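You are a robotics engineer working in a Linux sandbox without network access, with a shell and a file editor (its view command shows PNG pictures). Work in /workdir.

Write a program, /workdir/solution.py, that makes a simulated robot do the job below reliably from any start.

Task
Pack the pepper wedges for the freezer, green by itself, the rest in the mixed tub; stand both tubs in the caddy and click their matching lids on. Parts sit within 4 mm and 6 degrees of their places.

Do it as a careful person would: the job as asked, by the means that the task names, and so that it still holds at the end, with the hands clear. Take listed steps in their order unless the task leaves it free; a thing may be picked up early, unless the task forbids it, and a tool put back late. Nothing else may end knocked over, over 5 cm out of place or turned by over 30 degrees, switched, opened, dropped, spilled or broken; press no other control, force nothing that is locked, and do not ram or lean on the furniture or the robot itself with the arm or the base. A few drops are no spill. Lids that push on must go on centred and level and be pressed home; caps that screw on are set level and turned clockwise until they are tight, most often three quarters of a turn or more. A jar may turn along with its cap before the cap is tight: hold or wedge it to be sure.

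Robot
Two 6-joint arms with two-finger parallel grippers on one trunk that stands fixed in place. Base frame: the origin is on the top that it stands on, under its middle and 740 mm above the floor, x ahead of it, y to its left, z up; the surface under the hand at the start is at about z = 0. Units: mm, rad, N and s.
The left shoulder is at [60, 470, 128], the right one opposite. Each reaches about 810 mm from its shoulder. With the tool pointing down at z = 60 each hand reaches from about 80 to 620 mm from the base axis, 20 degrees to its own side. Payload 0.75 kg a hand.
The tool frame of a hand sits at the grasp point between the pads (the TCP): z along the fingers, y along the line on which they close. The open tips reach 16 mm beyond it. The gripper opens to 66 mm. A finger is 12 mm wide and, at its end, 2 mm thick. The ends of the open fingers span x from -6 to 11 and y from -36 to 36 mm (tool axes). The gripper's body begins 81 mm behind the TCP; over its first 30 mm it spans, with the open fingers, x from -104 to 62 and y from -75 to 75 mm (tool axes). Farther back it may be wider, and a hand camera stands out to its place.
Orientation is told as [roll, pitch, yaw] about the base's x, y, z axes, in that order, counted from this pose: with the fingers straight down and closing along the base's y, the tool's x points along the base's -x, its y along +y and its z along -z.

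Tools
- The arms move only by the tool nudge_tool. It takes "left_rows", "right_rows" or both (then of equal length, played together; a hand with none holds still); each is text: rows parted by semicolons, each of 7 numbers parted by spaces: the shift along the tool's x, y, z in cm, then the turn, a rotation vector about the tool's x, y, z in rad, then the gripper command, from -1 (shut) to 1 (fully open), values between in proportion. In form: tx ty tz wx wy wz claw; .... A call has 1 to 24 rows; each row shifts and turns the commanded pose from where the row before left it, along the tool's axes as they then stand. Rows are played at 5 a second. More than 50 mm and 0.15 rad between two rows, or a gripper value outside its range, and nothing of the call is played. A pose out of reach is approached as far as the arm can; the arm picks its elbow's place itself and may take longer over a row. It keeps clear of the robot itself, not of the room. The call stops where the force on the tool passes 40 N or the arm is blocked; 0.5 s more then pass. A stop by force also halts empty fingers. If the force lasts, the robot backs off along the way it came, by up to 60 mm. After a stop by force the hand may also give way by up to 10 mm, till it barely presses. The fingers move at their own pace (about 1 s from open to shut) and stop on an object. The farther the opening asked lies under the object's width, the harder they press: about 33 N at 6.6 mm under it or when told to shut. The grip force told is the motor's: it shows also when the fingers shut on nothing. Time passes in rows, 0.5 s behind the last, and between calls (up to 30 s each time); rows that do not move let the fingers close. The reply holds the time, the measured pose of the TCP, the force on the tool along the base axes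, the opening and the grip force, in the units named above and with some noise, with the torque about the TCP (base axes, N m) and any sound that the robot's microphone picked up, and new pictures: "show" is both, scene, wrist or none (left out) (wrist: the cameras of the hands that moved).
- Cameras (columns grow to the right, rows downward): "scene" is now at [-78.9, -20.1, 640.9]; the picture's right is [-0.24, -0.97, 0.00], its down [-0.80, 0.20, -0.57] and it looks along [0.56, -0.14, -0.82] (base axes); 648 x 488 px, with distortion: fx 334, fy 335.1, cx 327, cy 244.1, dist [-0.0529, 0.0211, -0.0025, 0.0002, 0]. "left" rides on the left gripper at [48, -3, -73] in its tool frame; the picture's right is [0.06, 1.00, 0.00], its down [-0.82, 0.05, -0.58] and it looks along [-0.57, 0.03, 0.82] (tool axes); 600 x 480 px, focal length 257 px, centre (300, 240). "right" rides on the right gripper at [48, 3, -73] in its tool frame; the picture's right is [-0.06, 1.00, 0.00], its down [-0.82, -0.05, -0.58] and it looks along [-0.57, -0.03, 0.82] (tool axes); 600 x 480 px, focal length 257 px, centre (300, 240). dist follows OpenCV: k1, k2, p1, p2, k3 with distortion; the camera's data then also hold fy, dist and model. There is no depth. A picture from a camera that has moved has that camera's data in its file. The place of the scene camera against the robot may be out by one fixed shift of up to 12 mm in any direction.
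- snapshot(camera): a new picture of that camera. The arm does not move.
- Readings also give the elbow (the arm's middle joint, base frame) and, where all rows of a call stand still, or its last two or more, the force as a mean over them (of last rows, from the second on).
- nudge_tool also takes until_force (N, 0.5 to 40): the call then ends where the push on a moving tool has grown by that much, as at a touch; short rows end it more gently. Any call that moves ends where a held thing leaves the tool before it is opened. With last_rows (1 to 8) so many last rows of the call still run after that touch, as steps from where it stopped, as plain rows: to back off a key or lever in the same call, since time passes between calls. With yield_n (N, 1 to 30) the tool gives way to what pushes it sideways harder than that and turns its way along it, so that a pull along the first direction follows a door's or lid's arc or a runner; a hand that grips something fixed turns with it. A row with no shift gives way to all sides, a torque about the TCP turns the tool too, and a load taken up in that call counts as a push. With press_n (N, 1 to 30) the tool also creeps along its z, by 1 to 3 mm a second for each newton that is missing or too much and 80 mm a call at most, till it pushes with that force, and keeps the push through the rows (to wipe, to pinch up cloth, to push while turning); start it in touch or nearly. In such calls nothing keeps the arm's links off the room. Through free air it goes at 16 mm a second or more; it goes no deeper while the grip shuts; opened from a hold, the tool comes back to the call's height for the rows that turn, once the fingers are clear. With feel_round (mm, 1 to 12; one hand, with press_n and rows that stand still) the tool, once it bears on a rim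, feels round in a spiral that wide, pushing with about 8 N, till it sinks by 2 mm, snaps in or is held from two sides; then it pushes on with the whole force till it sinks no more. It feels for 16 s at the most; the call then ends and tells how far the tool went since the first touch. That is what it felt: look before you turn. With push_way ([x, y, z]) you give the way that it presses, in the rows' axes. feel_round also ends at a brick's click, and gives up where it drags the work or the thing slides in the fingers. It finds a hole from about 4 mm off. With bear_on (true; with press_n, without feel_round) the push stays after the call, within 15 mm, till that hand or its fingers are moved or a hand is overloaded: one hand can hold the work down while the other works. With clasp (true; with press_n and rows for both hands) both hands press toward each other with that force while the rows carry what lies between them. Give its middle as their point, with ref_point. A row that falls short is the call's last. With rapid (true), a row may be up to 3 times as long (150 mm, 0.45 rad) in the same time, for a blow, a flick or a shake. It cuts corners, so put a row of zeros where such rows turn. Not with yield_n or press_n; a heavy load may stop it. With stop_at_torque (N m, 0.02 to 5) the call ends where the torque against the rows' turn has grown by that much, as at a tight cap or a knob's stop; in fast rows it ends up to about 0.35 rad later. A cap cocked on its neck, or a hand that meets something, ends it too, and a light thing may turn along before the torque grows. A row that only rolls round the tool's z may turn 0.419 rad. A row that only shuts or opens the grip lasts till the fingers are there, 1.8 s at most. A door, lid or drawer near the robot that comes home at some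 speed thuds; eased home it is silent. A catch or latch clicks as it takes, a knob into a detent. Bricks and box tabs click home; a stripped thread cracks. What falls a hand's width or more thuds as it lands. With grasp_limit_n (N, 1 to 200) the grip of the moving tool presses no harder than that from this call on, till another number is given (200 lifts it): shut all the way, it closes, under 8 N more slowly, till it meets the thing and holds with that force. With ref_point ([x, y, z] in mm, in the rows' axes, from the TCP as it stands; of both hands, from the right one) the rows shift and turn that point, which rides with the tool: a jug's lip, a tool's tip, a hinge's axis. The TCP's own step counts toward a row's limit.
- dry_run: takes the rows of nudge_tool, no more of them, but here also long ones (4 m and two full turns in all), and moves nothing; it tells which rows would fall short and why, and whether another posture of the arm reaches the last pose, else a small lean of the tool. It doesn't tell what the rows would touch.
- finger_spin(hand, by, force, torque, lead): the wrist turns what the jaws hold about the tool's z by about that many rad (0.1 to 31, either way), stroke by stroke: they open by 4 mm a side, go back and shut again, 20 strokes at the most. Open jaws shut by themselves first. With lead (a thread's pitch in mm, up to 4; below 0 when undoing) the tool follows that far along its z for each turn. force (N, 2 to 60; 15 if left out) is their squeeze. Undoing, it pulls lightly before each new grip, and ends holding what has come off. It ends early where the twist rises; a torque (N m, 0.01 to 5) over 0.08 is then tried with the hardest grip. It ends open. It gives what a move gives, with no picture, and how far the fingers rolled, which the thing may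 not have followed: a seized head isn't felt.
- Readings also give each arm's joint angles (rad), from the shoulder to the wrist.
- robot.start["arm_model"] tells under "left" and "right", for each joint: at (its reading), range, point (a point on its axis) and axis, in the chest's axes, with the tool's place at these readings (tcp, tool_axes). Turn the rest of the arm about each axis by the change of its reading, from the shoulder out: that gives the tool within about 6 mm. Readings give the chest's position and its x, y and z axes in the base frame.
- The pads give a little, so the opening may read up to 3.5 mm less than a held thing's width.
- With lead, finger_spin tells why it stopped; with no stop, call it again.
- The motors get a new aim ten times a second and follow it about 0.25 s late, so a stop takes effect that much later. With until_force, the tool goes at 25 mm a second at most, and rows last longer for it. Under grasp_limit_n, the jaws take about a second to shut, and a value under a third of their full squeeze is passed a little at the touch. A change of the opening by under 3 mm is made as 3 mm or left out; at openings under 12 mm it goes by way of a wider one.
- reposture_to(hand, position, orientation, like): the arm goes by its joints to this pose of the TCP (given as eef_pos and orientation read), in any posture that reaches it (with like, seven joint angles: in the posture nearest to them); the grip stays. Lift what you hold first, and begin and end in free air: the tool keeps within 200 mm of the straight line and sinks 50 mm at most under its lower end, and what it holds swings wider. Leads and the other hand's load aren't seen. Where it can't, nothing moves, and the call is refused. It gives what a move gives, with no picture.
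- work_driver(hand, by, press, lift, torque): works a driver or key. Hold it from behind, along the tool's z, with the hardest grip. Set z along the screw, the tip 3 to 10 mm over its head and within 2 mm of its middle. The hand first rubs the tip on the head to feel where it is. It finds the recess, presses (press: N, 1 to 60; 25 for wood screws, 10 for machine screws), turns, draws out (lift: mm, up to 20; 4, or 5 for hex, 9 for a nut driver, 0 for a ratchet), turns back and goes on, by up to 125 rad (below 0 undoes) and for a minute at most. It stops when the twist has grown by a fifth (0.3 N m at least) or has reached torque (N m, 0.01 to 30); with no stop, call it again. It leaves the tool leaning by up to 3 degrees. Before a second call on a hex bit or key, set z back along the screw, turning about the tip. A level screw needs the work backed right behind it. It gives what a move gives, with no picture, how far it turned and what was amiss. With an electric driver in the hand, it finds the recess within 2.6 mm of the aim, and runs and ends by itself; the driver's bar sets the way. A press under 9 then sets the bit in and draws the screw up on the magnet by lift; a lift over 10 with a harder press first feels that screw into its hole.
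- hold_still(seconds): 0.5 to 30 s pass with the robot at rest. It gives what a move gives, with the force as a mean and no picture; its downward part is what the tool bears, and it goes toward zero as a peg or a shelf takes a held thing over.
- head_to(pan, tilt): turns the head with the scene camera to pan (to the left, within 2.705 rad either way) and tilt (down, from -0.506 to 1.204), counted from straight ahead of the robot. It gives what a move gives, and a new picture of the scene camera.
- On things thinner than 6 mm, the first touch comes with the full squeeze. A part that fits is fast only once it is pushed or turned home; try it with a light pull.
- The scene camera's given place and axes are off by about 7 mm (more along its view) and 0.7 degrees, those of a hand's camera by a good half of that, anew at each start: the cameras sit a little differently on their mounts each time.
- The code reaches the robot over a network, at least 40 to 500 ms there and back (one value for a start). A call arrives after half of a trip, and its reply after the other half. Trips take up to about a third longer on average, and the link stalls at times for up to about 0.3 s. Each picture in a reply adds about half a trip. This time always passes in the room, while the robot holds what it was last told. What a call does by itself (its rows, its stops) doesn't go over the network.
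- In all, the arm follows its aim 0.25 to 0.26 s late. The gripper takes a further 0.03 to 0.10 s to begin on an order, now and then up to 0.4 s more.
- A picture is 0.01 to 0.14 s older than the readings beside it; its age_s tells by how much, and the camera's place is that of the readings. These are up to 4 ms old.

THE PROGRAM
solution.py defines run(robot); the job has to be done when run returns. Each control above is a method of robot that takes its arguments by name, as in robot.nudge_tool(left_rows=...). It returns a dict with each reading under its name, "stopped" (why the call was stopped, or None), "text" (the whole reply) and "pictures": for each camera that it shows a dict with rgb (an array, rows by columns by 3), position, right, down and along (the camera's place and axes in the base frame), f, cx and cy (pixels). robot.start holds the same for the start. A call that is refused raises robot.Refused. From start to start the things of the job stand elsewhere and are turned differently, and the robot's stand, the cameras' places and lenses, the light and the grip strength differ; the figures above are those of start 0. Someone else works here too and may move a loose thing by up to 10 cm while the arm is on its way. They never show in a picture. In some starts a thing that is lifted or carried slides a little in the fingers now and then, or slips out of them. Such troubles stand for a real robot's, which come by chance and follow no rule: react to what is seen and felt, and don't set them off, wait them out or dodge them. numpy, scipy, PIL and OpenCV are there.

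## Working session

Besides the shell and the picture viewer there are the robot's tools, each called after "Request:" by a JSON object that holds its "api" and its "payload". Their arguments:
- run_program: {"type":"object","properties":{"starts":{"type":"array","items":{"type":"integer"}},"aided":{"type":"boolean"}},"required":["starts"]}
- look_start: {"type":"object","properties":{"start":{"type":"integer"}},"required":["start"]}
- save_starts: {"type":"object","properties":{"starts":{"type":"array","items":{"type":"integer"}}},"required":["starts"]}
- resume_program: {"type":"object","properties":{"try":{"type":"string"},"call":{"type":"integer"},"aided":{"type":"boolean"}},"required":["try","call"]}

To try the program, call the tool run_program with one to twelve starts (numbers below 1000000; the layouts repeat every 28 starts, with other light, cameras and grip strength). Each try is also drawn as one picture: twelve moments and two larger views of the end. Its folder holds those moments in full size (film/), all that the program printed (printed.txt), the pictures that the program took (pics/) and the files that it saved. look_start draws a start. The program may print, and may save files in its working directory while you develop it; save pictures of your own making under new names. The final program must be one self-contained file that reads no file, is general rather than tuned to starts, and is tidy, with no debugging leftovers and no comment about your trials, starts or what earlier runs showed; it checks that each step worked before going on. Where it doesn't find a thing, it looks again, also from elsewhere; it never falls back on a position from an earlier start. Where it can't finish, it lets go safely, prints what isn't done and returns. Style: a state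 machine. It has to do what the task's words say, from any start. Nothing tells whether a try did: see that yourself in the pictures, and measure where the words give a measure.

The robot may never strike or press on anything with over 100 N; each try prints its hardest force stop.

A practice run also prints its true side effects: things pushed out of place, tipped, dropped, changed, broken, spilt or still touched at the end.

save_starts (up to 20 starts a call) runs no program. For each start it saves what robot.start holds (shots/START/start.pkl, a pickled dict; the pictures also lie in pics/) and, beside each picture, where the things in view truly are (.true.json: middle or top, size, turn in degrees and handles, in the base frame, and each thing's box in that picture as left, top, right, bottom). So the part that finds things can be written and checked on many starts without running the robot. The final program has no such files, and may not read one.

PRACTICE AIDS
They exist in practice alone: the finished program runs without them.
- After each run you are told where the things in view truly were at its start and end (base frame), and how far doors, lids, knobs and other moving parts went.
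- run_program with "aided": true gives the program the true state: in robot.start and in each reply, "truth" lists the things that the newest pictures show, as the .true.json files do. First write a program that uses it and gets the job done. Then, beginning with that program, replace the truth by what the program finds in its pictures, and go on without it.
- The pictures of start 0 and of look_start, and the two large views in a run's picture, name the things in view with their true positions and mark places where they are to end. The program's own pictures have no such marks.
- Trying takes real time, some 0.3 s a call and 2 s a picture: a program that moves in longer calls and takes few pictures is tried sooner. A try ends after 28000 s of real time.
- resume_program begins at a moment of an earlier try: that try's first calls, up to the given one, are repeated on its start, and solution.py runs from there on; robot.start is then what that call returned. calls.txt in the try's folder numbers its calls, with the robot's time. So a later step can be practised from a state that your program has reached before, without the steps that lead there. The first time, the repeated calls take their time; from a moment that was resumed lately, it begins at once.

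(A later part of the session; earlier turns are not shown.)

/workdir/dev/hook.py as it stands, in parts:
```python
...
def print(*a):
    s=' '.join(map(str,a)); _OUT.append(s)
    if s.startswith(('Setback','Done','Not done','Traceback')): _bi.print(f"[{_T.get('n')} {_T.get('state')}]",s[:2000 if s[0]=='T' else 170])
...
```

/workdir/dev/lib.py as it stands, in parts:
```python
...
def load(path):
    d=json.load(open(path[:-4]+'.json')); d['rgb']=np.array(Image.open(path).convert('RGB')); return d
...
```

```bash
cd /workdir; cat src/60_grasps.py src/40_wedges.py; ls runs/018_start1 runs/018_start1/pics | head -30; ls runs/018_start1/pics | tail -12; ls -a runs/018_start1/.link | head; ls -a runs/018_start1/.link | wc -l
```

```text
# ----------------------------------------------------------------------------- choosing poses

# The wedge's axis to close along, the pads' place on its z, the tips' height over the floor, and a cost.
WEDGE_GRIPS = (1, 3.0, 4.5, 0.0), (0, -3.5, 3.0, 1.4), (2, 1.0, 3.5, 2.5)
PITCHES = 0.0, -0.14, 0.14, -0.28, 0.28, -0.42, 0.42
TURNS = np.radians(np.arange(0, 360, 15))


def easiest(arm, options):
    """The pose of the cheapest option, the turn from where the hand is counted in."""
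    return cheapest([(cost + arm.detour(pose), pose) for cost, pose in options])[1]


def viewpoint(arm, table, place, height, points, skip=(), aside=0.0):
    """A pose above a place, from which the hand's camera shows it, with the hand turned aside by about so much."""
    options = []
    for twist in np.arange(-2.7, 2.71, 0.3):
        for back in (0, 25, 50):
            p = vec(place[:2], height) + back * unit(vec(300, arm.shoulder[1] / 2, 0) - place * [1, 1, 0])
            pose = arm.within_reach(Pose(p, hand_axes(arm.outward(place) + twist)))
            cost = arm.strain(pose) + table.crowding(pose.of(points), 30, skip) + back / 15
            options.append((cost + max(aside - abs(twist), 0), pose))
    return cheapest(options)[1]


def lean_needed(arm, place):
    return arm.within_reach(Pose(vec(place[:2], 45), hand_axes(arm.outward(place)))).lean


def tip_points(*widths):
    return np.array([[x, side * width / 2, TIP] for x in (-2, 8) for side in (-1, 1) for width in widths])


def over_floor(table, pose, points, height):
    """The pose, moved along the fingers till the lowest of its points is so high over its floor."""
    points = pose.of(points)
    return pose * Pose([0, 0, (table.floor(points, 4) + height - points[:, 2]).max() / pose.R[2, 2]])


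def wedge_grasp(arm, table, wedge, failed):
    """The best pose to take a wedge from, and the opening for it. It shuns ways of closing that have failed."""
    skin, options = wedge.pose.of(WEDGE_SKIN), []
    for axis, offset, height, cost in WEDGE_GRIPS:
        way = wedge.pose.R[:, axis]
        if abs(way[2]) > 0.65:
            continue
        across = unit(way * [1, 1, 0])
        middle, extent = wedge.pose.of([0, 0, offset]), skin @ across
        middle += across * ((extent.min() + extent.max()) / 2 - middle @ across)
        cost += 6 * way[2] ** 2 + 0.8 * sum(abs(across @ earlier) > 0.9 for earlier in failed)
        for flip in (-1, 1):
            pose = arm.within_reach(Pose(vec(middle[:2], 45), hand_axes(bearing(across) + flip * np.pi / 2)))
            pose = pose.shifted(vec(middle[:2], wedge.p[2]) - pose.of([PAD, 0, TIP - 6]))
            for spare in (18, 12, 6):
                width = np.ptp(extent)
                tips = tip_points(*np.linspace(width, width + spare + 4, 5))
                grasp = over_floor(table, pose, tips, height)
                bite = skin[:, 2].min() + 14 - grasp.of(tip_points(width))[:, 2].reshape(2, 2).mean(0).max()
                total = cost + ((18 - spare) / 8) ** 2 + (max(10 - bite, 0) / (3 if axis else 2)) ** 2 + arm.strain(grasp) + arm.detour(grasp)
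                total += table.crowding(grasp.of(hand_points(width + spare)), 9, [wedge]) + 2 * table.crowding(grasp.of(tips), 5, [wedge])
                options.append((total, grasp, width + spare))
    return cheapest(options)[1:]


def release_in_tub(arm, table, tub, covered, opening):
    """A pose with the fingers in a tub, clear of its wall and beside the wedges already in it, or else above them."""
    options, points, yaw = [], hand_points(opening), yaw_and_lean(arm.pose.R)[0]
    for aside in (0, -0.5, 0.5, -1.0, 1.0):
        axes = arm.within_reach(Pose(tub.pose.p + 45 * UP, hand_axes(yaw + aside))).R
        for x in range(-24, 25, 4):
            for y in range(-12, 13, 6):
                tips = tub.pose.p + axes @ [x, y, 0] * [1, 1, 0]
                beneath = (apart(covered, tips) < 19).sum()
                pose = Pose(tips + (29 + min(beneath / 2, 13)) * UP - axes @ [PAD, 0, TIP], axes)
                inside = tub.pose.inv().of(pose.of(points))
                inside = inside[inside[:, 2] < TUB_HEIGHT + 6]
                room = (tub_radius(inside[:, 2]) - apart(inside, vec(0, 0))).min()
                options.append((max(9 - room, 0) + beneath / 15 - min(abs(x), 20) / 10 + abs(aside) / 3, pose))
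    options.sort(key=lambda option: option[0])
    return cheapest([(cost + arm.strain(pose) + table.crowding(pose.of(points), 16, [tub]), pose) for cost, pose in options[:60]])[1]


def tub_hold(flip, pitch):
    """The hand's pose in a tub's axes, with the wall between the pads."""
    taper = np.arctan2(TUB_RIM - TUB_FOOT, TUB_HEIGHT)
    axes = turn([0, taper, 0]) @ hand_axes(flip * np.pi / 2, [0, pitch, 0])
    return Pose(vec(tub_radius(45) - 1, 0, 45) - axes @ [PAD, 0, 6], axes)


def lid_hold(pitch):
    """The hand's pose in a lid's axes, with the handle between the pads."""
    axes = hand_axes(0, [0, pitch, 0])
    return Pose(vec(0, 0, LID_SKIRT + 8.5 + 5 * abs(pitch)) - axes @ [PAD, 0, TIP - 6], axes)


def turned_options(arm, table, thing, pose, hold, turns=TURNS):
    """(cost, pose) for the hand that holds a round thing at a pose, turned each way."""
    hands = [pose.spun(angle) * hold for angle in turns]
    return [(arm.strain(hand) + table.crowding(hand.of(hand_points(30)), 16, [thing]), hand) for hand in hands]


def lid_grasps(arm, table, lid, pitch):
    """(cost, pose) for the hand that takes a lid, from either end of its handle."""
    return turned_options(arm, table, lid, lid.pose, lid_hold(pitch), (0, np.pi))


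def lid_seats(arm, table, tub, pitch):
    """(cost, pose) for the hand that presses a lid on, the handle rather along the caddy than across it."""
    seat = standing(tub.pose.p, tub.pose.p[2] + LID_SEAT, table.caddy.pose.yaw)
    options = turned_options(arm, table, tub, seat, lid_hold(pitch), TURNS[::6])
    return [(cost + 6 * (quarter % 2), hand) for quarter, (cost, hand) in enumerate(options)]

# ----------------------------------------------------------------------------- wedges

def wedge_skin():
    """Points on a wedge's skin. Its x runs from foot to foot, its y along it, and its z to its crown."""
    arc, sections = np.linspace(-1.45, 1.45, 11), [-12.3, 0, 8, 12.3]
    return np.vstack([np.c_[np.interp(y, sections, [15.4, 16.5, 15.6, 11.6]) * np.sin(arc), np.full_like(arc, y),
                            np.interp(y, sections, [13.0, 14.3, 14.5, 14.0]) * np.cos(arc) - 7.5]
                      for y in (-12.3, -6, 0, 4, 8, 12.3)])


def wedge_postures():
    """Ways to lie, each with a cost for how unusual it is: on its feet, on end, on its back, or leaning."""
    ways = [(0, 0, 0.0), (90, 0, 0.05), (-90, 0, 0.05), (180, 0, 0.3)]
    ways += [(tip, 0, 0.2) for tip in (-75, -60, -45, -30, -15, 15, 30, 45, 60, 75)]
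    ways += [(0, roll, 0.15) for roll in (-20, -10, 10, 20)]
    ways += [(tip, roll, 0.3) for tip in (-50, -20, 20, 50) for roll in (-20, 20)]
    yaws = [about_z(yaw) for yaw in np.radians(np.arange(0, 360, 5))]
    axes = [yaw @ Rotation.from_euler("xy", [tip, roll], degrees=True).as_matrix() for tip, roll, _ in ways for yaw in yaws]
    return np.array(axes), np.repeat([cost for _, _, cost in ways], len(yaws))


WEDGE_SKIN = wedge_skin()
POSTURE_AXES, POSTURE_COSTS = wedge_postures()


class Wedge:
    """A patch of pepper in a picture: its pixels, its colour and about where it lies."""

    def __init__(self, view, pixels, z):
        self.pixels, self.p = pixels, view.onto(pixels.mean(0), z)
        channels = view.channels[pixels[:, 1], pixels[:, 0]]
        self.colour = GREEN if np.percentile(greenness(channels), 80) > -0.08 else MIXED
        self.vividness = np.percentile(vividness(channels), 80)
        self.sight = Pose(view.camera.p, swing(UP, self.p - view.camera.p))
        self.distance = norm(self.p - view.camera.p)
        rays = view.rays(cv2.convexHull(pixels)[:, 0]) @ self.sight.R
        self.outline = (self.distance * rays[:, :2] / rays[:, 2:]).astype(np.float32)
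        self.across = 2 * cv2.minEnclosingCircle(self.outline)[1]
        self.area = cv2.contourArea(self.outline)
        self.whole = view.shows(pixels[:, None] + [[-2, -2], [-2, 2], [2, -2], [2, 2]]).mean() > 0.995
        self.pose, self.misfit = None, np.inf

    def fit(self, floor):
        """Finds the pose, resting at the floor's height, whose outline is most like the patch's."""
        directions = circle(32)[0][:, :2]
        seen = (self.outline @ directions.T).max(0) + self.distance / 150 * (0.35 if self.colour == GREEN else -0.45)
        corners = WEDGE_SKIN @ POSTURE_AXES.transpose(0, 2, 1) @ self.sight.R
        drawn = ((corners[..., :2] / (1 + corners[..., 2:] / self.distance)) @ directions.T).max(1)
        shifts = (seen - drawn) @ directions / (len(directions) / 2)
        rest = seen - drawn - shifts @ directions.T
        growth = np.clip((rest * drawn).sum(1) / (drawn * drawn).sum(1), -0.15, 0.15)
        misfit = np.sqrt(np.mean((rest - growth[:, None] * drawn) ** 2, 1))
        best = np.argmin(misfit + POSTURE_COSTS + 20 * growth ** 2)
        axes, ray = POSTURE_AXES[best], self.sight.R @ vec(shifts[best], self.distance)
        height = floor - (WEDGE_SKIN @ axes[2]).min() + 1
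        self.p = self.sight.p + ray * (height - self.sight.p[2]) / ray[2]
        self.pose, self.misfit = Pose(self.p, axes), misfit[best]


def find_wedges(view, z=12.0):
    """The patches of a wedge's size and colour. Patches of several wedges that touch are split."""
    vivid = (vividness(view.channels) > 0.33 + 5 / (view.rgb.max(-1) + 1)) & (view.clear > 0)
    vivid = cv2.morphologyEx(cv2.medianBlur(vivid.astype(np.uint8), 3), cv2.MORPH_CLOSE, np.ones((3, 3)))
    _, labels, boxes, _ = cv2.connectedComponentsWithStats(vivid)
    found = []
    for label in np.flatnonzero(boxes[1:, cv2.CC_STAT_AREA] >= 12) + 1:
        pixels = np.argwhere(labels == label)[:, ::-1].astype(np.int32)
        parts = [Wedge(view, pixels, z)]
        if parts[0].across > 92:
            continue
        channels = view.channels[pixels[:, 1], pixels[:, 0]]
        green, strong = greenness(channels) > -0.08, vividness(channels) > 0.9
        if parts[0].across > 53 and parts[0].area > 700 or min((green & strong).mean(), (~green & strong).mean()) > 0.12:
            features = np.c_[pixels, green * np.ptp(pixels, axis=0).max() / 2].astype(np.float32)
            groups = 2 if parts[0].area < 2000 else 3
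            which = cv2.kmeans(features, groups, None, (cv2.TERM_CRITERIA_MAX_ITER, 20, 0), 3, cv2.KMEANS_PP_CENTERS)[1][:, 0]
            parts = [Wedge(view, pixels[which == k], z) for k in range(groups)]
        found += [part for part in parts if part.area > 100 and part.vividness > 0.6
                  and (TABLE[0] < part.p[:2]).all() and (part.p[:2] < TABLE[1]).all()]
    return found
runs/018_start1:
pics
printed.txt
solution.py

runs/018_start1/pics:
000_left.json
000_left.png
000_right.json
000_right.png
000_scene.json
000_scene.png
004_scene.json
004_scene.png
005_scene.json
005_scene.png
006_scene.json
006_scene.png
008_left.json
008_left.png
011_left.json
011_left.png
013_left.json
013_left.png
017_right.json
017_right.png
020_right.json
020_right.png
022_right.json
022_right.png
9959_left.json
9959_left.png
9961_left.json
9961_left.png
9973_left.json
9973_left.png
9975_left.json
9975_left.png
9986_left.json
9986_left.png
9988_left.json
9988_left.png
.
..
answer0
answer1
answer10
answer100
answer1000
answer10000
answer10001
answer10002
33698
```

```bash
cd /workdir; cat runs/018_start1/pics/9959_left.json; echo; cat runs/018_start1/printed.txt | head; python3 - <<'E'
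import json,glob,os,re
for s in (1,2):
    fs=sorted(glob.glob(f'runs/018_start{s}/pics/*.json'),key=lambda f:int(os.path.basename(f).split('_')[0]))
    print('start',s,len(fs))
    for f in fs[:75]+fs[-8:]:
        d=json.load(open(f)); print(os.path.basename(f),[round(v) for v in d['position']],end=' | ')
    print()
E
```

```text
{"position": [268.0, 95.2, 181.0], "right": [0.8437, 0.5341, -0.0546], "down": [0.454, -0.6557, 0.6031], "along": [0.2863, -0.5336, -0.7957], "f": 257.1, "cx": 300.0, "cy": 240.0, "age_s": 0.1}
start 1 2425
000_left.json [287, 112, 283] | 000_scene.json [-84, -9, 634] | 000_right.json [271, -153, 284] | 004_scene.json [-77, -17, 642] | 005_scene.json [-93, -51, 642] | 006_scene.json [-79, 25, 642] | 008_left.json [169, 315, 259] | 011_left.json [342, 227, 259] | 013_left.json [183, 105, 260] | 017_right.json [182, -126, 257] | 020_right.json [348, -136, 259] | 022_right.json [213, -331, 261] | 025_right.json [412, -452, 258] | 027_scene.json [-77, -17, 642] | 028_scene.json [-93, -51, 642] | 029_scene.json [-79, 25, 642] | 031_left.json [293, 139, 207] | 035_right.json [322, -144, 207] | 038_right.json [146, -340, 206] | 040_right.json [290, -365, 210] | 043_scene.json [-77, -17, 642] | 046_right.json [208, 0, 173] | 048_right.json [260, 20, 142] | 059_right.json [144, -352, 199] | 065_right.json [136, -366, 198] | 069_left.json [218, 248, 171] | 071_left.json [218, 246, 132] | 086_left.json [274, 189, 178] | 089_left.json [305, 193, 142] | 103_left.json [311, 124, 177] | 106_left.json [328, 130, 142] | 120_left.json [469, 196, 177] | 122_left.json [502, 149, 135] | 136_left.json [262, 114, 179] | 139_left.json [242, 77, 145] | 152_left.json [266, 96, 177] | 155_left.json [310, 95, 143] | 168_left.json [267, 96, 181] | 170_left.json [312, 96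, 144] | 184_left.json [268, 96, 178] | 186_left.json [309, 95, 142] | 199_left.json [267, 95, 179] | 201_left.json [312, 98, 142] | 214_left.json [268, 98, 179] | 217_left.json [310, 97, 141] | 230_left.json [266, 97, 178] | 232_left.json [311, 96, 143] | 245_left.json [265, 96, 179] | 247_left.json [312, 97, 142] | 260_left.json [266, 95, 182] | 262_left.json [311, 98, 141] | 275_left.json [268, 96, 182] | 277_left.json [312, 96, 143] | 290_left.json [268, 96, 180] | 292_left.json [309, 96, 142] | 305_left.json [268, 96, 179] | 307_left.json [311, 96, 142] | 320_left.json [268, 96, 180] | 322_left.json [310, 95, 144] | 335_left.json [268, 95, 180] | 337_left.json [313, 96, 142] | 349_left.json [267, 96, 181] | 351_left.json [311, 97, 143] | 364_left.json [267, 95, 180] | 366_left.json [313, 97, 142] | 379_left.json [267, 94, 179] | 381_left.json [313, 97, 143] | 394_left.json [266, 97, 179] | 396_left.json [310, 95, 142] | 408_left.json [266, 97, 179] | 410_left.json [312, 98, 142] | 423_left.json [268, 97, 181] | 425_left.json [310, 98, 141] | 438_left.json [267, 95, 182] | 440_left.json [312, 96, 142] | 16916_left.json [268, 96, 180] | 16918_left.json [312, 96, 144] | 16930_left.json [267, 96, 181] | 16932_left.json [313, 98, 142] | 16944_left.json [269, 97, 180] | 16946_left.json [311, 95, 143] | 16958_left.json [268, 97, 180] | 16960_left.json [312, 97, 142] | 
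start 2 2491
000_left.json [242, -6, 282] | 000_scene.json [-79, -26, 643] | 000_right.json [309, -280, 339] | 004_scene.json [-77, -17, 642] | 006_left.json [301, 145, 204] | 010_right.json [226, -163, 203] | 013_right.json [204, -350, 209] | 015_right.json [337, -362, 208] | 017_scene.json [-77, -17, 642] | 019_left.json [352, 128, 173] | 022_left.json [398, 138, 142] | 037_left.json [295, 184, 176] | 039_left.json [314, 194, 143] | 055_left.json [152, 147, 178] | 058_left.json [219, 125, 134] | 073_left.json [218, 116, 179] | 076_left.json [195, 75, 141] | 091_left.json [225, 112, 177] | 093_left.json [264, 113, 144] | 107_left.json [226, 111, 176] | 110_left.json [265, 111, 145] | 124_left.json [226, 112, 178] | 126_left.json [261, 111, 143] | 140_left.json [227, 111, 179] | 142_left.json [262, 112, 144] | 155_left.json [225, 111, 178] | 158_left.json [265, 112, 144] | 171_left.json [225, 112, 177] | 173_left.json [263, 113, 144] | 187_left.json [226, 112, 178] | 189_left.json [259, 112, 144] | 202_left.json [225, 112, 177] | 204_left.json [263, 111, 144] | 217_left.json [226, 112, 176] | 220_left.json [257, 113, 144] | 233_left.json [226, 112, 177] | 235_left.json [263, 111, 144] | 248_left.json [225, 112, 177] | 250_left.json [264, 113, 144] | 263_left.json [227, 112, 178] | 265_left.json [264, 112, 145] | 278_left.json [225, 111, 177] | 280_left.json [262, 112, 145] | 293_left.json [226, 113, 177] | 295_left.json [263, 113, 144] | 308_left.json [225, 112, 177] | 310_left.json [264, 114, 145] | 323_left.json [225, 111, 176] | 325_left.json [264, 112, 143] | 338_left.json [226, 112, 177] | 340_left.json [263, 111, 144] | 352_left.json [226, 112, 177] | 355_left.json [264, 109, 144] | 367_left.json [226, 112, 178] | 369_left.json [264, 112, 144] | 382_left.json [226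, 112, 178] | 384_left.json [263, 110, 145] | 397_left.json [226, 112, 178] | 399_left.json [263, 112, 144] | 411_left.json [226, 112, 177] | 413_left.json [264, 114, 144] | 426_left.json [226, 112, 176] | 428_left.json [264, 111, 144] | 441_left.json [227, 113, 177] | 443_left.json [262, 111, 143] | 455_left.json [226, 112, 177] | 457_left.json [264, 113, 144] | 470_left.json [226, 112, 177] | 472_left.json [265, 113, 144] | 485_left.json [227, 111, 177] | 487_left.json [263, 111, 145] | 499_left.json [226, 111, 176] | 501_left.json [262, 110, 144] | 514_left.json [226, 113, 177] | 516_left.json [262, 114, 144] | 17454_left.json [226, 112, 176] | 17456_left.json [263, 112, 143] | 17468_left.json [227, 112, 178] | 17470_left.json [264, 112, 146] | 17483_left.json [226, 112, 177] | 17485_left.json [268, 109, 144] | 17497_left.json [226, 112, 178] | 17499_left.json [264, 113, 144] | 
```

```bash
cd /workdir; cat src/30_things.py; cat dev/sheet.py dev/pics_of.py
```

```text
# ----------------------------------------------------------------------------- searching pictures

GREEN, MIXED = COLOURS = "green", "mixed"
TABLE = np.array([[10.0, -660.0], [700.0, 440.0]])      # the part of the top that is searched


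def vividness(channels):
    """How far a colour is from those of wood and of white things."""
    return np.hypot(np.maximum(channels[..., WARM] - 0.85, 0), channels[..., TINT])


def greenness(channels):
    return -channels[..., TINT] - 0.7 * channels[..., WARM]


def widened(mask):
    return cv2.dilate(mask.astype(np.uint8), np.ones((3, 3))) > 0


class Plan:
    """A picture laid out on a level plane, to be searched with patterns."""

    def __init__(self, view, z, bounds=TABLE, step=3.0):
        self.step = step
        x, y = np.meshgrid(*[np.arange(low, high, step) for low, high in np.transpose(bounds)], indexing="ij")
        self.points = np.dstack([x, y, np.full_like(x, z)])
        pixels = view.project(self.points)
        self.channels = view.sample(view.channels, pixels)
        ahead = (self.points - view.camera.p) @ view.camera.R[:, 2] > 20
        self.known = view.shows(pixels) & ahead & (view.sample(view.rgb, pixels).max(-1) > 24)

    def best_places(self, feature, pattern, radius, yaws=(0,), count=3):
        """The poses at which a pattern, given as weights over x and y, answers most to a feature."""
        offsets = np.arange(-(radius // self.step), radius // self.step + 1) * self.step
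        x, y = np.meshgrid(offsets, offsets, indexing="ij")
        feature = np.where(self.known, feature, 0).astype(np.float32)
        answers = []
        for yaw in yaws:
            weights = pattern(x * np.cos(yaw) + y * np.sin(yaw), y * np.cos(yaw) - x * np.sin(yaw)).astype(np.float32)
            answers.append(cv2.filter2D(feature, -1, weights / np.abs(weights).sum(), borderType=cv2.BORDER_CONSTANT))
        score, which, places = np.max(answers, 0), np.argmax(answers, 0), []
        for _ in range(count):
            cell = np.unravel_index(score.argmax(), score.shape)
            if score[cell] > 0:
                places.append(standing(self.points[cell], 0, yaws[which[cell]]))
            score[apart(self.points, self.points[cell]) < 0.6 * radius] = 0
        return places

    @property
    def whiteness(self):
        warmth = self.channels[..., WARM]
        return np.where((warmth > -0.15) & (vividness(self.channels) < 0.5), np.clip((0.45 - warmth) / 0.2, -1, 1), -0.5)


def best_fit(view, shape, guesses, least, slack):
    """The best of the fits that begin at the guesses, if it is good enough."""
    reaches = (5, 4, 3, 2, 2) if view.tool is None else (14, 10, 8, 6, 4, 3, 2, 2)
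    fits = [(fit_outline(view, shape, guess, slack, reaches), guess) for guess in guesses]
    fits = [fit for fit, guess in fits if fit.merit > least and norm(fit.pose.R[:, 2] - guess.R[:, 2]) < 0.15 + 2 * slack[4]]
    return max(fits, key=lambda fit: fit.merit, default=None)


# ----------------------------------------------------------------------------- board, caddy, tubs, lids, leaflets

WELL_OFFSET, WELL_FLOOR, RING_INSIDE, RING_OUTSIDE, RING_HEIGHT = 57.0, 4.0, 47.3, 50.7, 22.0
TUB_FOOT, TUB_RIM, TUB_HEIGHT, BAND_HEIGHT = 42.5, 49.0, 54.0, 42.5
LID_RADIUS, LID_SKIRT, LID_HEIGHT, HANDLE_LENGTH, HANDLE_WIDTH = 53.0, 10.0, 26.0, 44.0, 13.0
LID_SEAT = 48.0         # from a tub's bottom to that of its lid, clicked on
LEAFLET_WIDTH, LEAFLET_HEIGHT, LEAFLET_SLOPE = 420.0, 265.0, 0.51
FARTHEST_SHIFT = 220.0  # how far from its last place a thing is looked for
ANY_TILT = 20, 20, 20, 0.3, 0.3, 0.1


class Thing:
    """A thing that is found by its outline. Each kind has shape(eye) for its marks, guesses(view, z) for
    where it might be, and the least merit of a true fit. Its drums (x, radius, top, hollow) enclose what
    stands up from it, and middle is the height at which its outline pins it down best."""
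    name, least, drums, middle = "", 0.5, (), 0.0

    def __init__(self):
        self.pose, self.z = None, 0.0       # where it was last seen, and the height at which it stands
        self.base, self.riders = None, []   # what it has been put in or on, and what has been put on it
        self.askew = False                  # whether it may lie at any height and tilt, as after a fall

    def exposed(self, view):
        return view

    def refit(self, view, least, slack):
        """Its fit within some millimetres of where it was last seen."""
        guesses = [self.pose] + [self.pose.shifted(shift) for shift in 6 * circle(6)[0]]
        return best_fit(self.exposed(view), self.shape, guesses, least, slack)

    def find(self, view):
        """Its fit wherever it may have got to."""
        view, heights = self.exposed(view), (0, RING_HEIGHT, TUB_HEIGHT) if self.askew else [self.z]
        guesses = [guess.shifted(z * UP) for z in heights for guess in self.guesses(view, z)]
        if self.pose:
            guesses = [self.pose] + [guess for guess in guesses if apart(guess.p, self.pose.p) < FARTHEST_SHIFT]
        return best_fit(view, self.shape, guesses, self.least, ANY_TILT if self.askew else view.slack)

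    def note(self, view, fit):
        """Takes its place from a fit, trusting its known height more than the fit's."""
        place = view.onto(view.project(fit.pose.of(self.middle * UP)), self.z + self.middle)
        self.move_to(fit.pose if self.askew else standing(place, self.z, fit.pose.yaw))

    def move_to(self, pose):
        """Its riders go along. Each kind looks the same after half a turn, so the nearer way round is taken."""
        if self.pose:
            pose = pose.spun(np.pi * (pose.R[:, 0] @ self.pose.R[:, 0] < 0))
            for rider in self.riders:
                rider.move_to(standing((pose * self.pose.inv()).of(rider.pose.p), rider.pose.p[2], rider.pose.yaw))
        self.pose = pose

    def put(self, pose, base=None):
        """Notes that it now stands at a pose, on its base if it has got there."""
        if self.base:
            self.base.riders.remove(self)
        if base:
            base.riders.append(self)
        self.pose, self.z, self.base, self.askew = pose, pose.p[2], base, False

    def lose(self, pose):
        """Notes that it is only known to be somewhere near a pose."""
        self.put(standing(pose.p))
        self.askew = True

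    @property
    def hull(self):
        """Points round it, in its own axes."""
        return np.vstack([circle(16)[0] * radius + [x, 0, z] for x, radius, top, _ in self.drums for z in (0, top)])


class Slab(Thing):
    """A white plate with rounded corners."""
    size, corner, height = (0.0, 0.0), 0.0, 0.0

    def __init__(self):
        super().__init__()
        points, normals = [], []
        bends = np.array([heading(angle) for angle in np.linspace(0, np.pi / 2, int(self.corner / 3))[1:-1]])
        for quarter in range(4):
            (a, b), spin = np.roll(self.size, quarter) / 2 - self.corner, about_z(quarter * np.pi / 2).T
            side = [[a + self.corner, y, 0] for y in np.linspace(-b, b, int(b / 2.2))]
            points += [side @ spin, (vec(a, b, 0) + self.corner * bends) @ spin]
            normals += [np.tile(spin[0], (len(side), 1)), bends @ spin]
        self.points, self.normals = np.vstack(points), np.vstack(normals)

    def shape(self, eye):
        averted = ((eye - self.points) * self.normals).sum(1) < 0
        return marks(self.points + self.height * averted[:, None] * UP, np.cross(UP, self.normals), self.normals, WARM, 0.2)

    def guesses(self, view, z):
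        def pattern(x, y):
            out = np.maximum(np.abs(x) - self.size[0] / 2, np.abs(y) - self.size[1] / 2)
            return np.where(out < 0, np.where(out > -15, 1, 0.15), -1.0 * (out < 15))

        plan = Plan(view, z + 6, step=5)
        return plan.best_places(plan.whiteness, pattern, 160, np.arange(0, np.pi, 0.1), 4)

    def exposed(self, view):
        """The view less what lies on the slab."""
        view = copy.copy(view)
        view.clear = np.where(widened(vividness(view.channels) > 0.45), 0, view.clear)
        for rider in self.riders:
            view.hide(rider.pose.of(rider.hull))
        return view

    def holds(self, points, margin=0.0):
        return (np.abs(self.pose.inv().of(points)[..., :2]) < np.divide(self.size, 2) + margin).all(-1)


class Board(Slab):
    name, size, corner, height = "board", (240.0, 160.0), 12.0, 10.0


class Caddy(Slab):
    name, size, corner, height, least = "caddy", (226.0, 112.0), 29.0, WELL_FLOOR, 0.3
    drums = [(x, RING_OUTSIDE + 1, RING_HEIGHT, RING_INSIDE) for x in (-WELL_OFFSET, WELL_OFFSET)]

    def shape(self, eye):
        plate, (radial, tangent) = super().shape(eye), circle(48)
        past_rings = eye + (plate[:, :3] - eye) * (1 - RING_HEIGHT / eye[2])
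        rows = [plate[apart(np.abs(past_rings), [WELL_OFFSET, 0]) > RING_OUTSIDE + 3]]
        for side in (-1, 1):
            top = vec(side * WELL_OFFSET, 0, RING_HEIGHT)
            far = (unit(eye - top - RING_INSIDE * radial) * radial).sum(1) < -0.3
            rows += [marks(top + RING_OUTSIDE * radial, tangent, radial, LIGHT, -0.12),
                     marks(top + RING_INSIDE * radial, tangent, radial, LIGHT, 0.12),
                     marks(top + RING_INSIDE * radial + (WELL_FLOOR - RING_HEIGHT) * UP, tangent, radial, LIGHT, -0.1)[far]]
        return np.vstack(rows)

    @property
    def wells(self):
        return self.pose.of([[x, 0, WELL_FLOOR] for x in (-WELL_OFFSET, WELL_OFFSET)])

    def well(self, colour):
        """The floor of the well for a tub: the one that is still free, or else the left one for the green tub."""
        if self.riders:
            return max(self.wells, key=lambda well: apart(well, self.riders[0].pose.p))
        return (max if colour == GREEN else min)(self.wells, key=lambda well: well[1] + 0.2 * well[0])


def tub_radius(z):
    return TUB_FOOT + (TUB_RIM - TUB_FOOT) * z / TUB_HEIGHT


class Tub(Thing):
    """A clear tub. Off the bare wood it shows only by its coloured band."""
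    least, drums, middle = 0.33, [(0, TUB_RIM + 1, TUB_HEIGHT, 0)], BAND_HEIGHT

    def __init__(self, colour):
        super().__init__()
        self.name, self.colour, self.tint = f"{colour} tub", colour, -1 if colour == GREEN else 1

    def shape(self, eye):
        radial, tangent = circle(72)
        rise = radial * (TUB_RIM - TUB_FOOT) / TUB_HEIGHT + UP
        middle = radial * tub_radius(BAND_HEIGHT) + BAND_HEIGHT * UP
        facing = (unit(eye - middle) * unit(np.cross(tangent, rise))).sum(1)
        if norm(eye - BAND_HEIGHT * UP) < 110:      # from so near, the band has two edges
            return np.vstack([marks(middle + side * rise, tangent, side * rise, TINT, -0.08 * self.tint)[np.abs(facing) > 0.1]
                              for side in (-3.5, 3.5)])
        band = marks(middle, tangent, 3.5 * rise, TINT, 0.08 * self.tint, True)
        return band if self.z or self.askew else np.vstack([
            band[np.abs(facing) > 0.06],
            marks(radial * TUB_RIM + TUB_HEIGHT * UP, tangent, radial, WARM, 0.06)[facing < -0.1],
            marks(radial * TUB_FOOT, tangent, radial, WARM, 0.06)[facing > 0.1],
            marks(radial * 40 + 2 * UP, tangent, radial, WARM, 0.06)[facing < -0.15]])

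    def guesses(self, view, z):
        def pattern(x, y):
            off = (np.hypot(x, y) - tub_radius(BAND_HEIGHT)) / 4
            return (1 - off ** 2) * np.exp(-off ** 2 / 2)

        plan = Plan(view, z + BAND_HEIGHT)
        plan.known &= ~widened(vividness(plan.channels) > 0.7)
        tint = plan.channels[..., TINT] - np.median(plan.channels[..., TINT][plan.known])
        return plan.best_places(np.clip(tint * self.tint, -0.15, 0.15), pattern, 63, count=4)

    def contents(self, view):
        """The places, on a 3 mm grid, where its floor is covered with pepper."""
        plan = Plan(view, self.pose.p[2] + 10, self.pose.p[:2] + [[-40], [40]])
        return plan.points[plan.known & (vividness(plan.channels) > 0.6) & (apart(plan.points, self.pose.p) < TUB_FOOT - 2)]


class Lid(Thing):
    drums, middle = [(0, LID_RADIUS + 1, LID_SKIRT, 0), (0, HANDLE_LENGTH / 2, LID_HEIGHT, 0)], LID_SKIRT / 2

    def __init__(self, colour):
        super().__init__()
        self.name, self.colour = f"{colour} tub's lid", colour
        self.moved = False      # whether it has been put down in a better place

    def shape(self, eye):
        radial, tangent = circle(72)
        averted = ((eye - radial * LID_RADIUS) * radial).sum(1) < 0
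        channel, contrast = (TINT, 0.3) if self.colour == GREEN else (WARM, -0.3)
        return marks(radial * LID_RADIUS + LID_SKIRT * averted[:, None] * UP, tangent, radial, channel, contrast)

    def coloured(self, channels):
        return (vividness(channels) > 0.4) & ((greenness(channels) > 0.1) == (self.colour == GREEN))

    def guesses(self, view, z):
        def pattern(x, y):
            return np.where(np.hypot(x, y) < LID_RADIUS, 1, -1.0 * (np.hypot(x, y) < LID_RADIUS + 15))

        plan = Plan(view, z + LID_SKIRT * 0.7)
        return plan.best_places(self.coloured(plan.channels), pattern, 70, count=2)

    def fills_place(self, view):
        """Whether its colour shows all over where its top should be."""
        pixels = view.project(self.pose.of(38 * circle(24)[0] + LID_SKIRT * UP))
        return (self.coloured(view.sample(view.channels, pixels)) | ~view.shows(pixels)).mean() > 0.7

    def align(self, view):
        """Turns its pose till x runs along the handle, going by the shading along the handle's edges."""
        along = np.linspace(-0.42, 0.42, 12)[:, None] * [HANDLE_LENGTH, 0, 0]
        poses, scores = [self.pose.spun(yaw) for yaw in np.radians(np.arange(0, 180, 3))], []
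        for pose in poses:
            near = np.sign(pose.inv().of(view.camera.p)[1])
            rows = np.vstack([marks(along + [0, side * HANDLE_WIDTH / 2, z], [1, 0, 0], [0, side, 0], LIGHT, 0.1)
                              for side, z in ((-1, LID_HEIGHT), (1, LID_HEIGHT), (near, LID_SKIRT))])
            match = np.tanh(responses(view, pose, rows, 3)[3] / 2).reshape(3, len(along), -1)
            scores.append(np.abs(match.mean(1)).max(1).sum())
        self.pose = poses[np.argmax(np.convolve(np.tile(scores, 3), [1, 2, 3, 2, 1], "same")[len(poses):-len(poses)])]


LEAFLET_RISE = vec(LEAFLET_SLOPE, 0, 1)
LEAFLET_FACE = np.array([LEAFLET_RISE * z * LEAFLET_HEIGHT + [0, y * LEAFLET_WIDTH, 0]
                         for z in np.linspace(0.04, 1, 10) for y in np.linspace(-0.5, 0.5, 15)])


def leaflet_shape(eye):
    """A leaflet's origin is the middle of its foot, and it leans back along its x."""
    across = np.linspace(-0.48, 0.48, 40)[:, None] * [0, LEAFLET_WIDTH, 0]
    rows = [marks(across, [0, 1, 0], [-1, 0, 0], WARM, 0.15),
            marks(across[::2] + LEAFLET_HEIGHT * LEAFLET_RISE, [0, 1, 0], LEAFLET_RISE, LIGHT, -0.15)]
    for side in (-1, 1):
        edge = np.linspace(100, 255, 14)[:, None] * LEAFLET_RISE + [0, side * LEAFLET_WIDTH / 2, 0]
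        rows.append(marks(edge, LEAFLET_RISE, [0, side, 0], LIGHT, -0.15))
    return np.vstack(rows)


def find_leaflets(view):
    def pattern(x, y):
        beside = np.abs(y) - LEAFLET_WIDTH / 2
        return np.where((x > 0) & (beside < 0), 1.0 * (x < 25), -1.0 * ((np.abs(x) < 25) & (beside < 25)))

    plan, found = Plan(view, 0, [[330, -700], [720, 900]], 5), []
    for guess in plan.best_places(plan.whiteness, pattern, 240, np.arange(-0.6, 0.61, 0.05), 5):
        fit = best_fit(view, leaflet_shape, [guess * Pose([0, y, 0]) for y in range(-60, 61, 20)], 0.45, view.slack)
        if fit and all(apart(fit.pose.p, other.p) > 300 for other in found):
            found.append(fit.pose)
    return found

import sys
from PIL import Image, ImageDraw
def sheet(files,out,cols=3,scale=1.0,crop=None):
    ims=[Image.open(f).convert('RGB') for f in files]
    if crop: ims=[i.crop(crop) for i in ims]
    w=int(max(i.width for i in ims)*scale); h=int(max(i.height for i in ims)*scale)
    rows=(len(ims)+cols-1)//cols
    W=Image.new('RGB',(w*cols,h*rows))
    for k,(i,f) in enumerate(zip(ims,files)):
        j=i.resize((int(i.width*scale),int(i.height*scale)),Image.LANCZOS)
        ImageDraw.Draw(j).text((3,j.height-12),f.split('/')[-1][:-4],fill=(255,255,0))
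        W.paste(j,((k%cols)*w,(k//cols)*h))
    W.save(out)
if __name__=='__main__':
    out,cols,scale,crop=sys.argv[1:5]
    sheet(sys.argv[5:],out,int(cols),float(scale),None if crop=='-' else tuple(map(int,crop.split(','))))
"""pics_of.py RUN state [side] -> lists picture files taken in a state"""
import sys
exec(open('/workdir/dev/data.py').read())
for L in looks(sys.argv[1]):
    if L['state'] in sys.argv[2].split(','): print(L['file'])
```

```bash
cd /workdir; python3 dev/sheet.py tmp/loop.png 3 0.8 - runs/018_start1/pics/043_scene.png runs/018_start1/pics/152_left.png runs/018_start1/pics/16958_left.png runs/018_start2/pics/017_scene.png runs/018_start2/pics/107_left.png runs/018_start2/pics/17497_left.png; grep -n -B12 -A25 '^   ! 247' runs/018_start15/trace.txt | cut -c1-220
```

```text
304-     235 to [ 329.5 -115.7  109.1] 4 miss [ 0.2 -0.8 -1.7] 0.6 lean 0 tw 0.6 F [-9.6, -13.5, -3.0]
305-     sight green tub True [ 330.1 -117.6    4.5] [ 0.1 -2.6] merit 0.48 
306-[236] t=462 pick_lid right 
307-     238 to [ 550.5 -504.6   71.7] 5 miss [ 1.3  0.5 -2.6] 0.3 lean 0 tw -2.1 F [5.3, -0.8, 5.7]
308-     level tilt [-1.5 -0.5  0. ] rise 3.2 trust 4 merit 0.88
309-     sight green tub's lid True [ 553.8 -501.4   -0.3] [ 1.8 -0.4] merit 0.88 
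310-     240 to [ 552.1 -503.9   50.2] 1 miss [ 1.1  1.1 -1.9] 0.3 lean 0 tw -2.1 F [4.9, -0.8, 6.5]
311-     241 to [ 552.1 -503.9   32.2] 1 miss [-0.5 -0.4 -2.1] 0.3 lean 0 tw -2.1 F [3.1, 0.1, 5.6]
312-     242 to [ 552.1 -503.9   28.2] 1 miss [ 0.1  0.9 -0.1] 0.2 lean 0 tw -2.1 F [2.4, -0.9, 6.9]
313-     grip (0, 200) 11.7
314-     244 to [ 552.6 -502.9   58.1] 1 miss [-0.1  0.5  0.5] 0.2 lean 0 tw -2.1 F [-2.8, 0.5, -8.8]
315-[244] t=481 press_lid right 
316:   ! 247 nudge_tool stopped in row 14 (right hand): the force on the tool passed its limit at 59 N (the readings are from after the stop); the commanded pose is now the measured one None
317-Setback: the right hand stopped in row 14 (right hand): the force on the tool passed its limit at 59 N (the readings are from after the stop); the commanded pose is now the measured one
318-[247] t=497 recover right 
319-     grip (0,) 12.1
320-[248] t=498 put_down right 
321-     249 to [ 390.9 -347.1   63.3] 3 miss [ 5.9 -4.4 -9.8] 0.4 lean 0 tw 0.9 F [-0.6, 0.8, 5.2]
322-     load shift [-2.5  0.5 -0.9] [ 2.1  0.1 -0. ]
323-     251 to [ 390.7 -349.6   33.3] 2 miss [ 3.5 -2.4 -4.6] 0.8 lean 2 tw 0.9 F [2.7, 2.5, 10.9]
324-     press (3, 1.4) None moved [-0.1 -0.1 -0.3] F [4.0, 2.1, 9.1]
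325-     grip (19.9,) 20.1
326-     254 to [ 396.3 -352.1   73.3] 1 miss [ 0.1 -1.9 -4.8] 0.7 lean 3 tw 0.9 F [-1.7, 0.7, -10.4]
327-[254] t=510 survey right 
328-     255 to [ 280. -490.  260.] 2 miss [-0.6 -0.6 -2.4] 0.5 lean 0 tw 0.1 F [1.5, 1.0, -8.8]
329-     wedges [] leaflets [array([ 509.3, -180. ]), array([481.2, 478.1])]
330-[256] t=515 sight_lid right 
331-     257 to [ 393.5 -356.1   95. ] 2 miss [-1.3 -0.4 -1.3] 0.6 lean 0 tw -0.0 F [-12.2, -4.3, -1.5]
332-     level tilt [-2.4  0.3  0. ] rise 4.0 trust 3 merit 0.91
333-     sight green tub's lid True [ 394.2 -356.7   -2.9] [ 0.2 -3.7] merit 0.91 
334-[258] t=519 sight_tub right 
335-     259 to [ 330.3 -114.5  109. ] 2 miss [ 1.4 -1.5 -2.3] 0.4 lean 0 tw 0.6 F [-10.8, -13.8, -3.3]
336-     sight green tub True [ 330.1 -117.5    4.6] [ 0.1 -2.5] merit 0.48 
337-[260] t=522 pick_lid right 
338-     261 to [ 395.1 -353.8   69.6] 3 miss [-0.   1.3 -0.8] 0.3 lean 0 tw 0.9 F [2.6, 1.9, 6.9]
339-     level tilt [-1.9  0.4  0. ] rise 3.8 trust 4 merit 0.89
340-     sight green tub's lid True [ 394.1 -355.8   -2.4] [ 0.1 -2.8] merit 0.89 
341-     263 to [ 395.  -353.    48.1] 1 miss [ 0.4 -0.2 -0.7] 0.3 lean 0 tw 0.9 F [2.2, 1.0, 6.8]
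```

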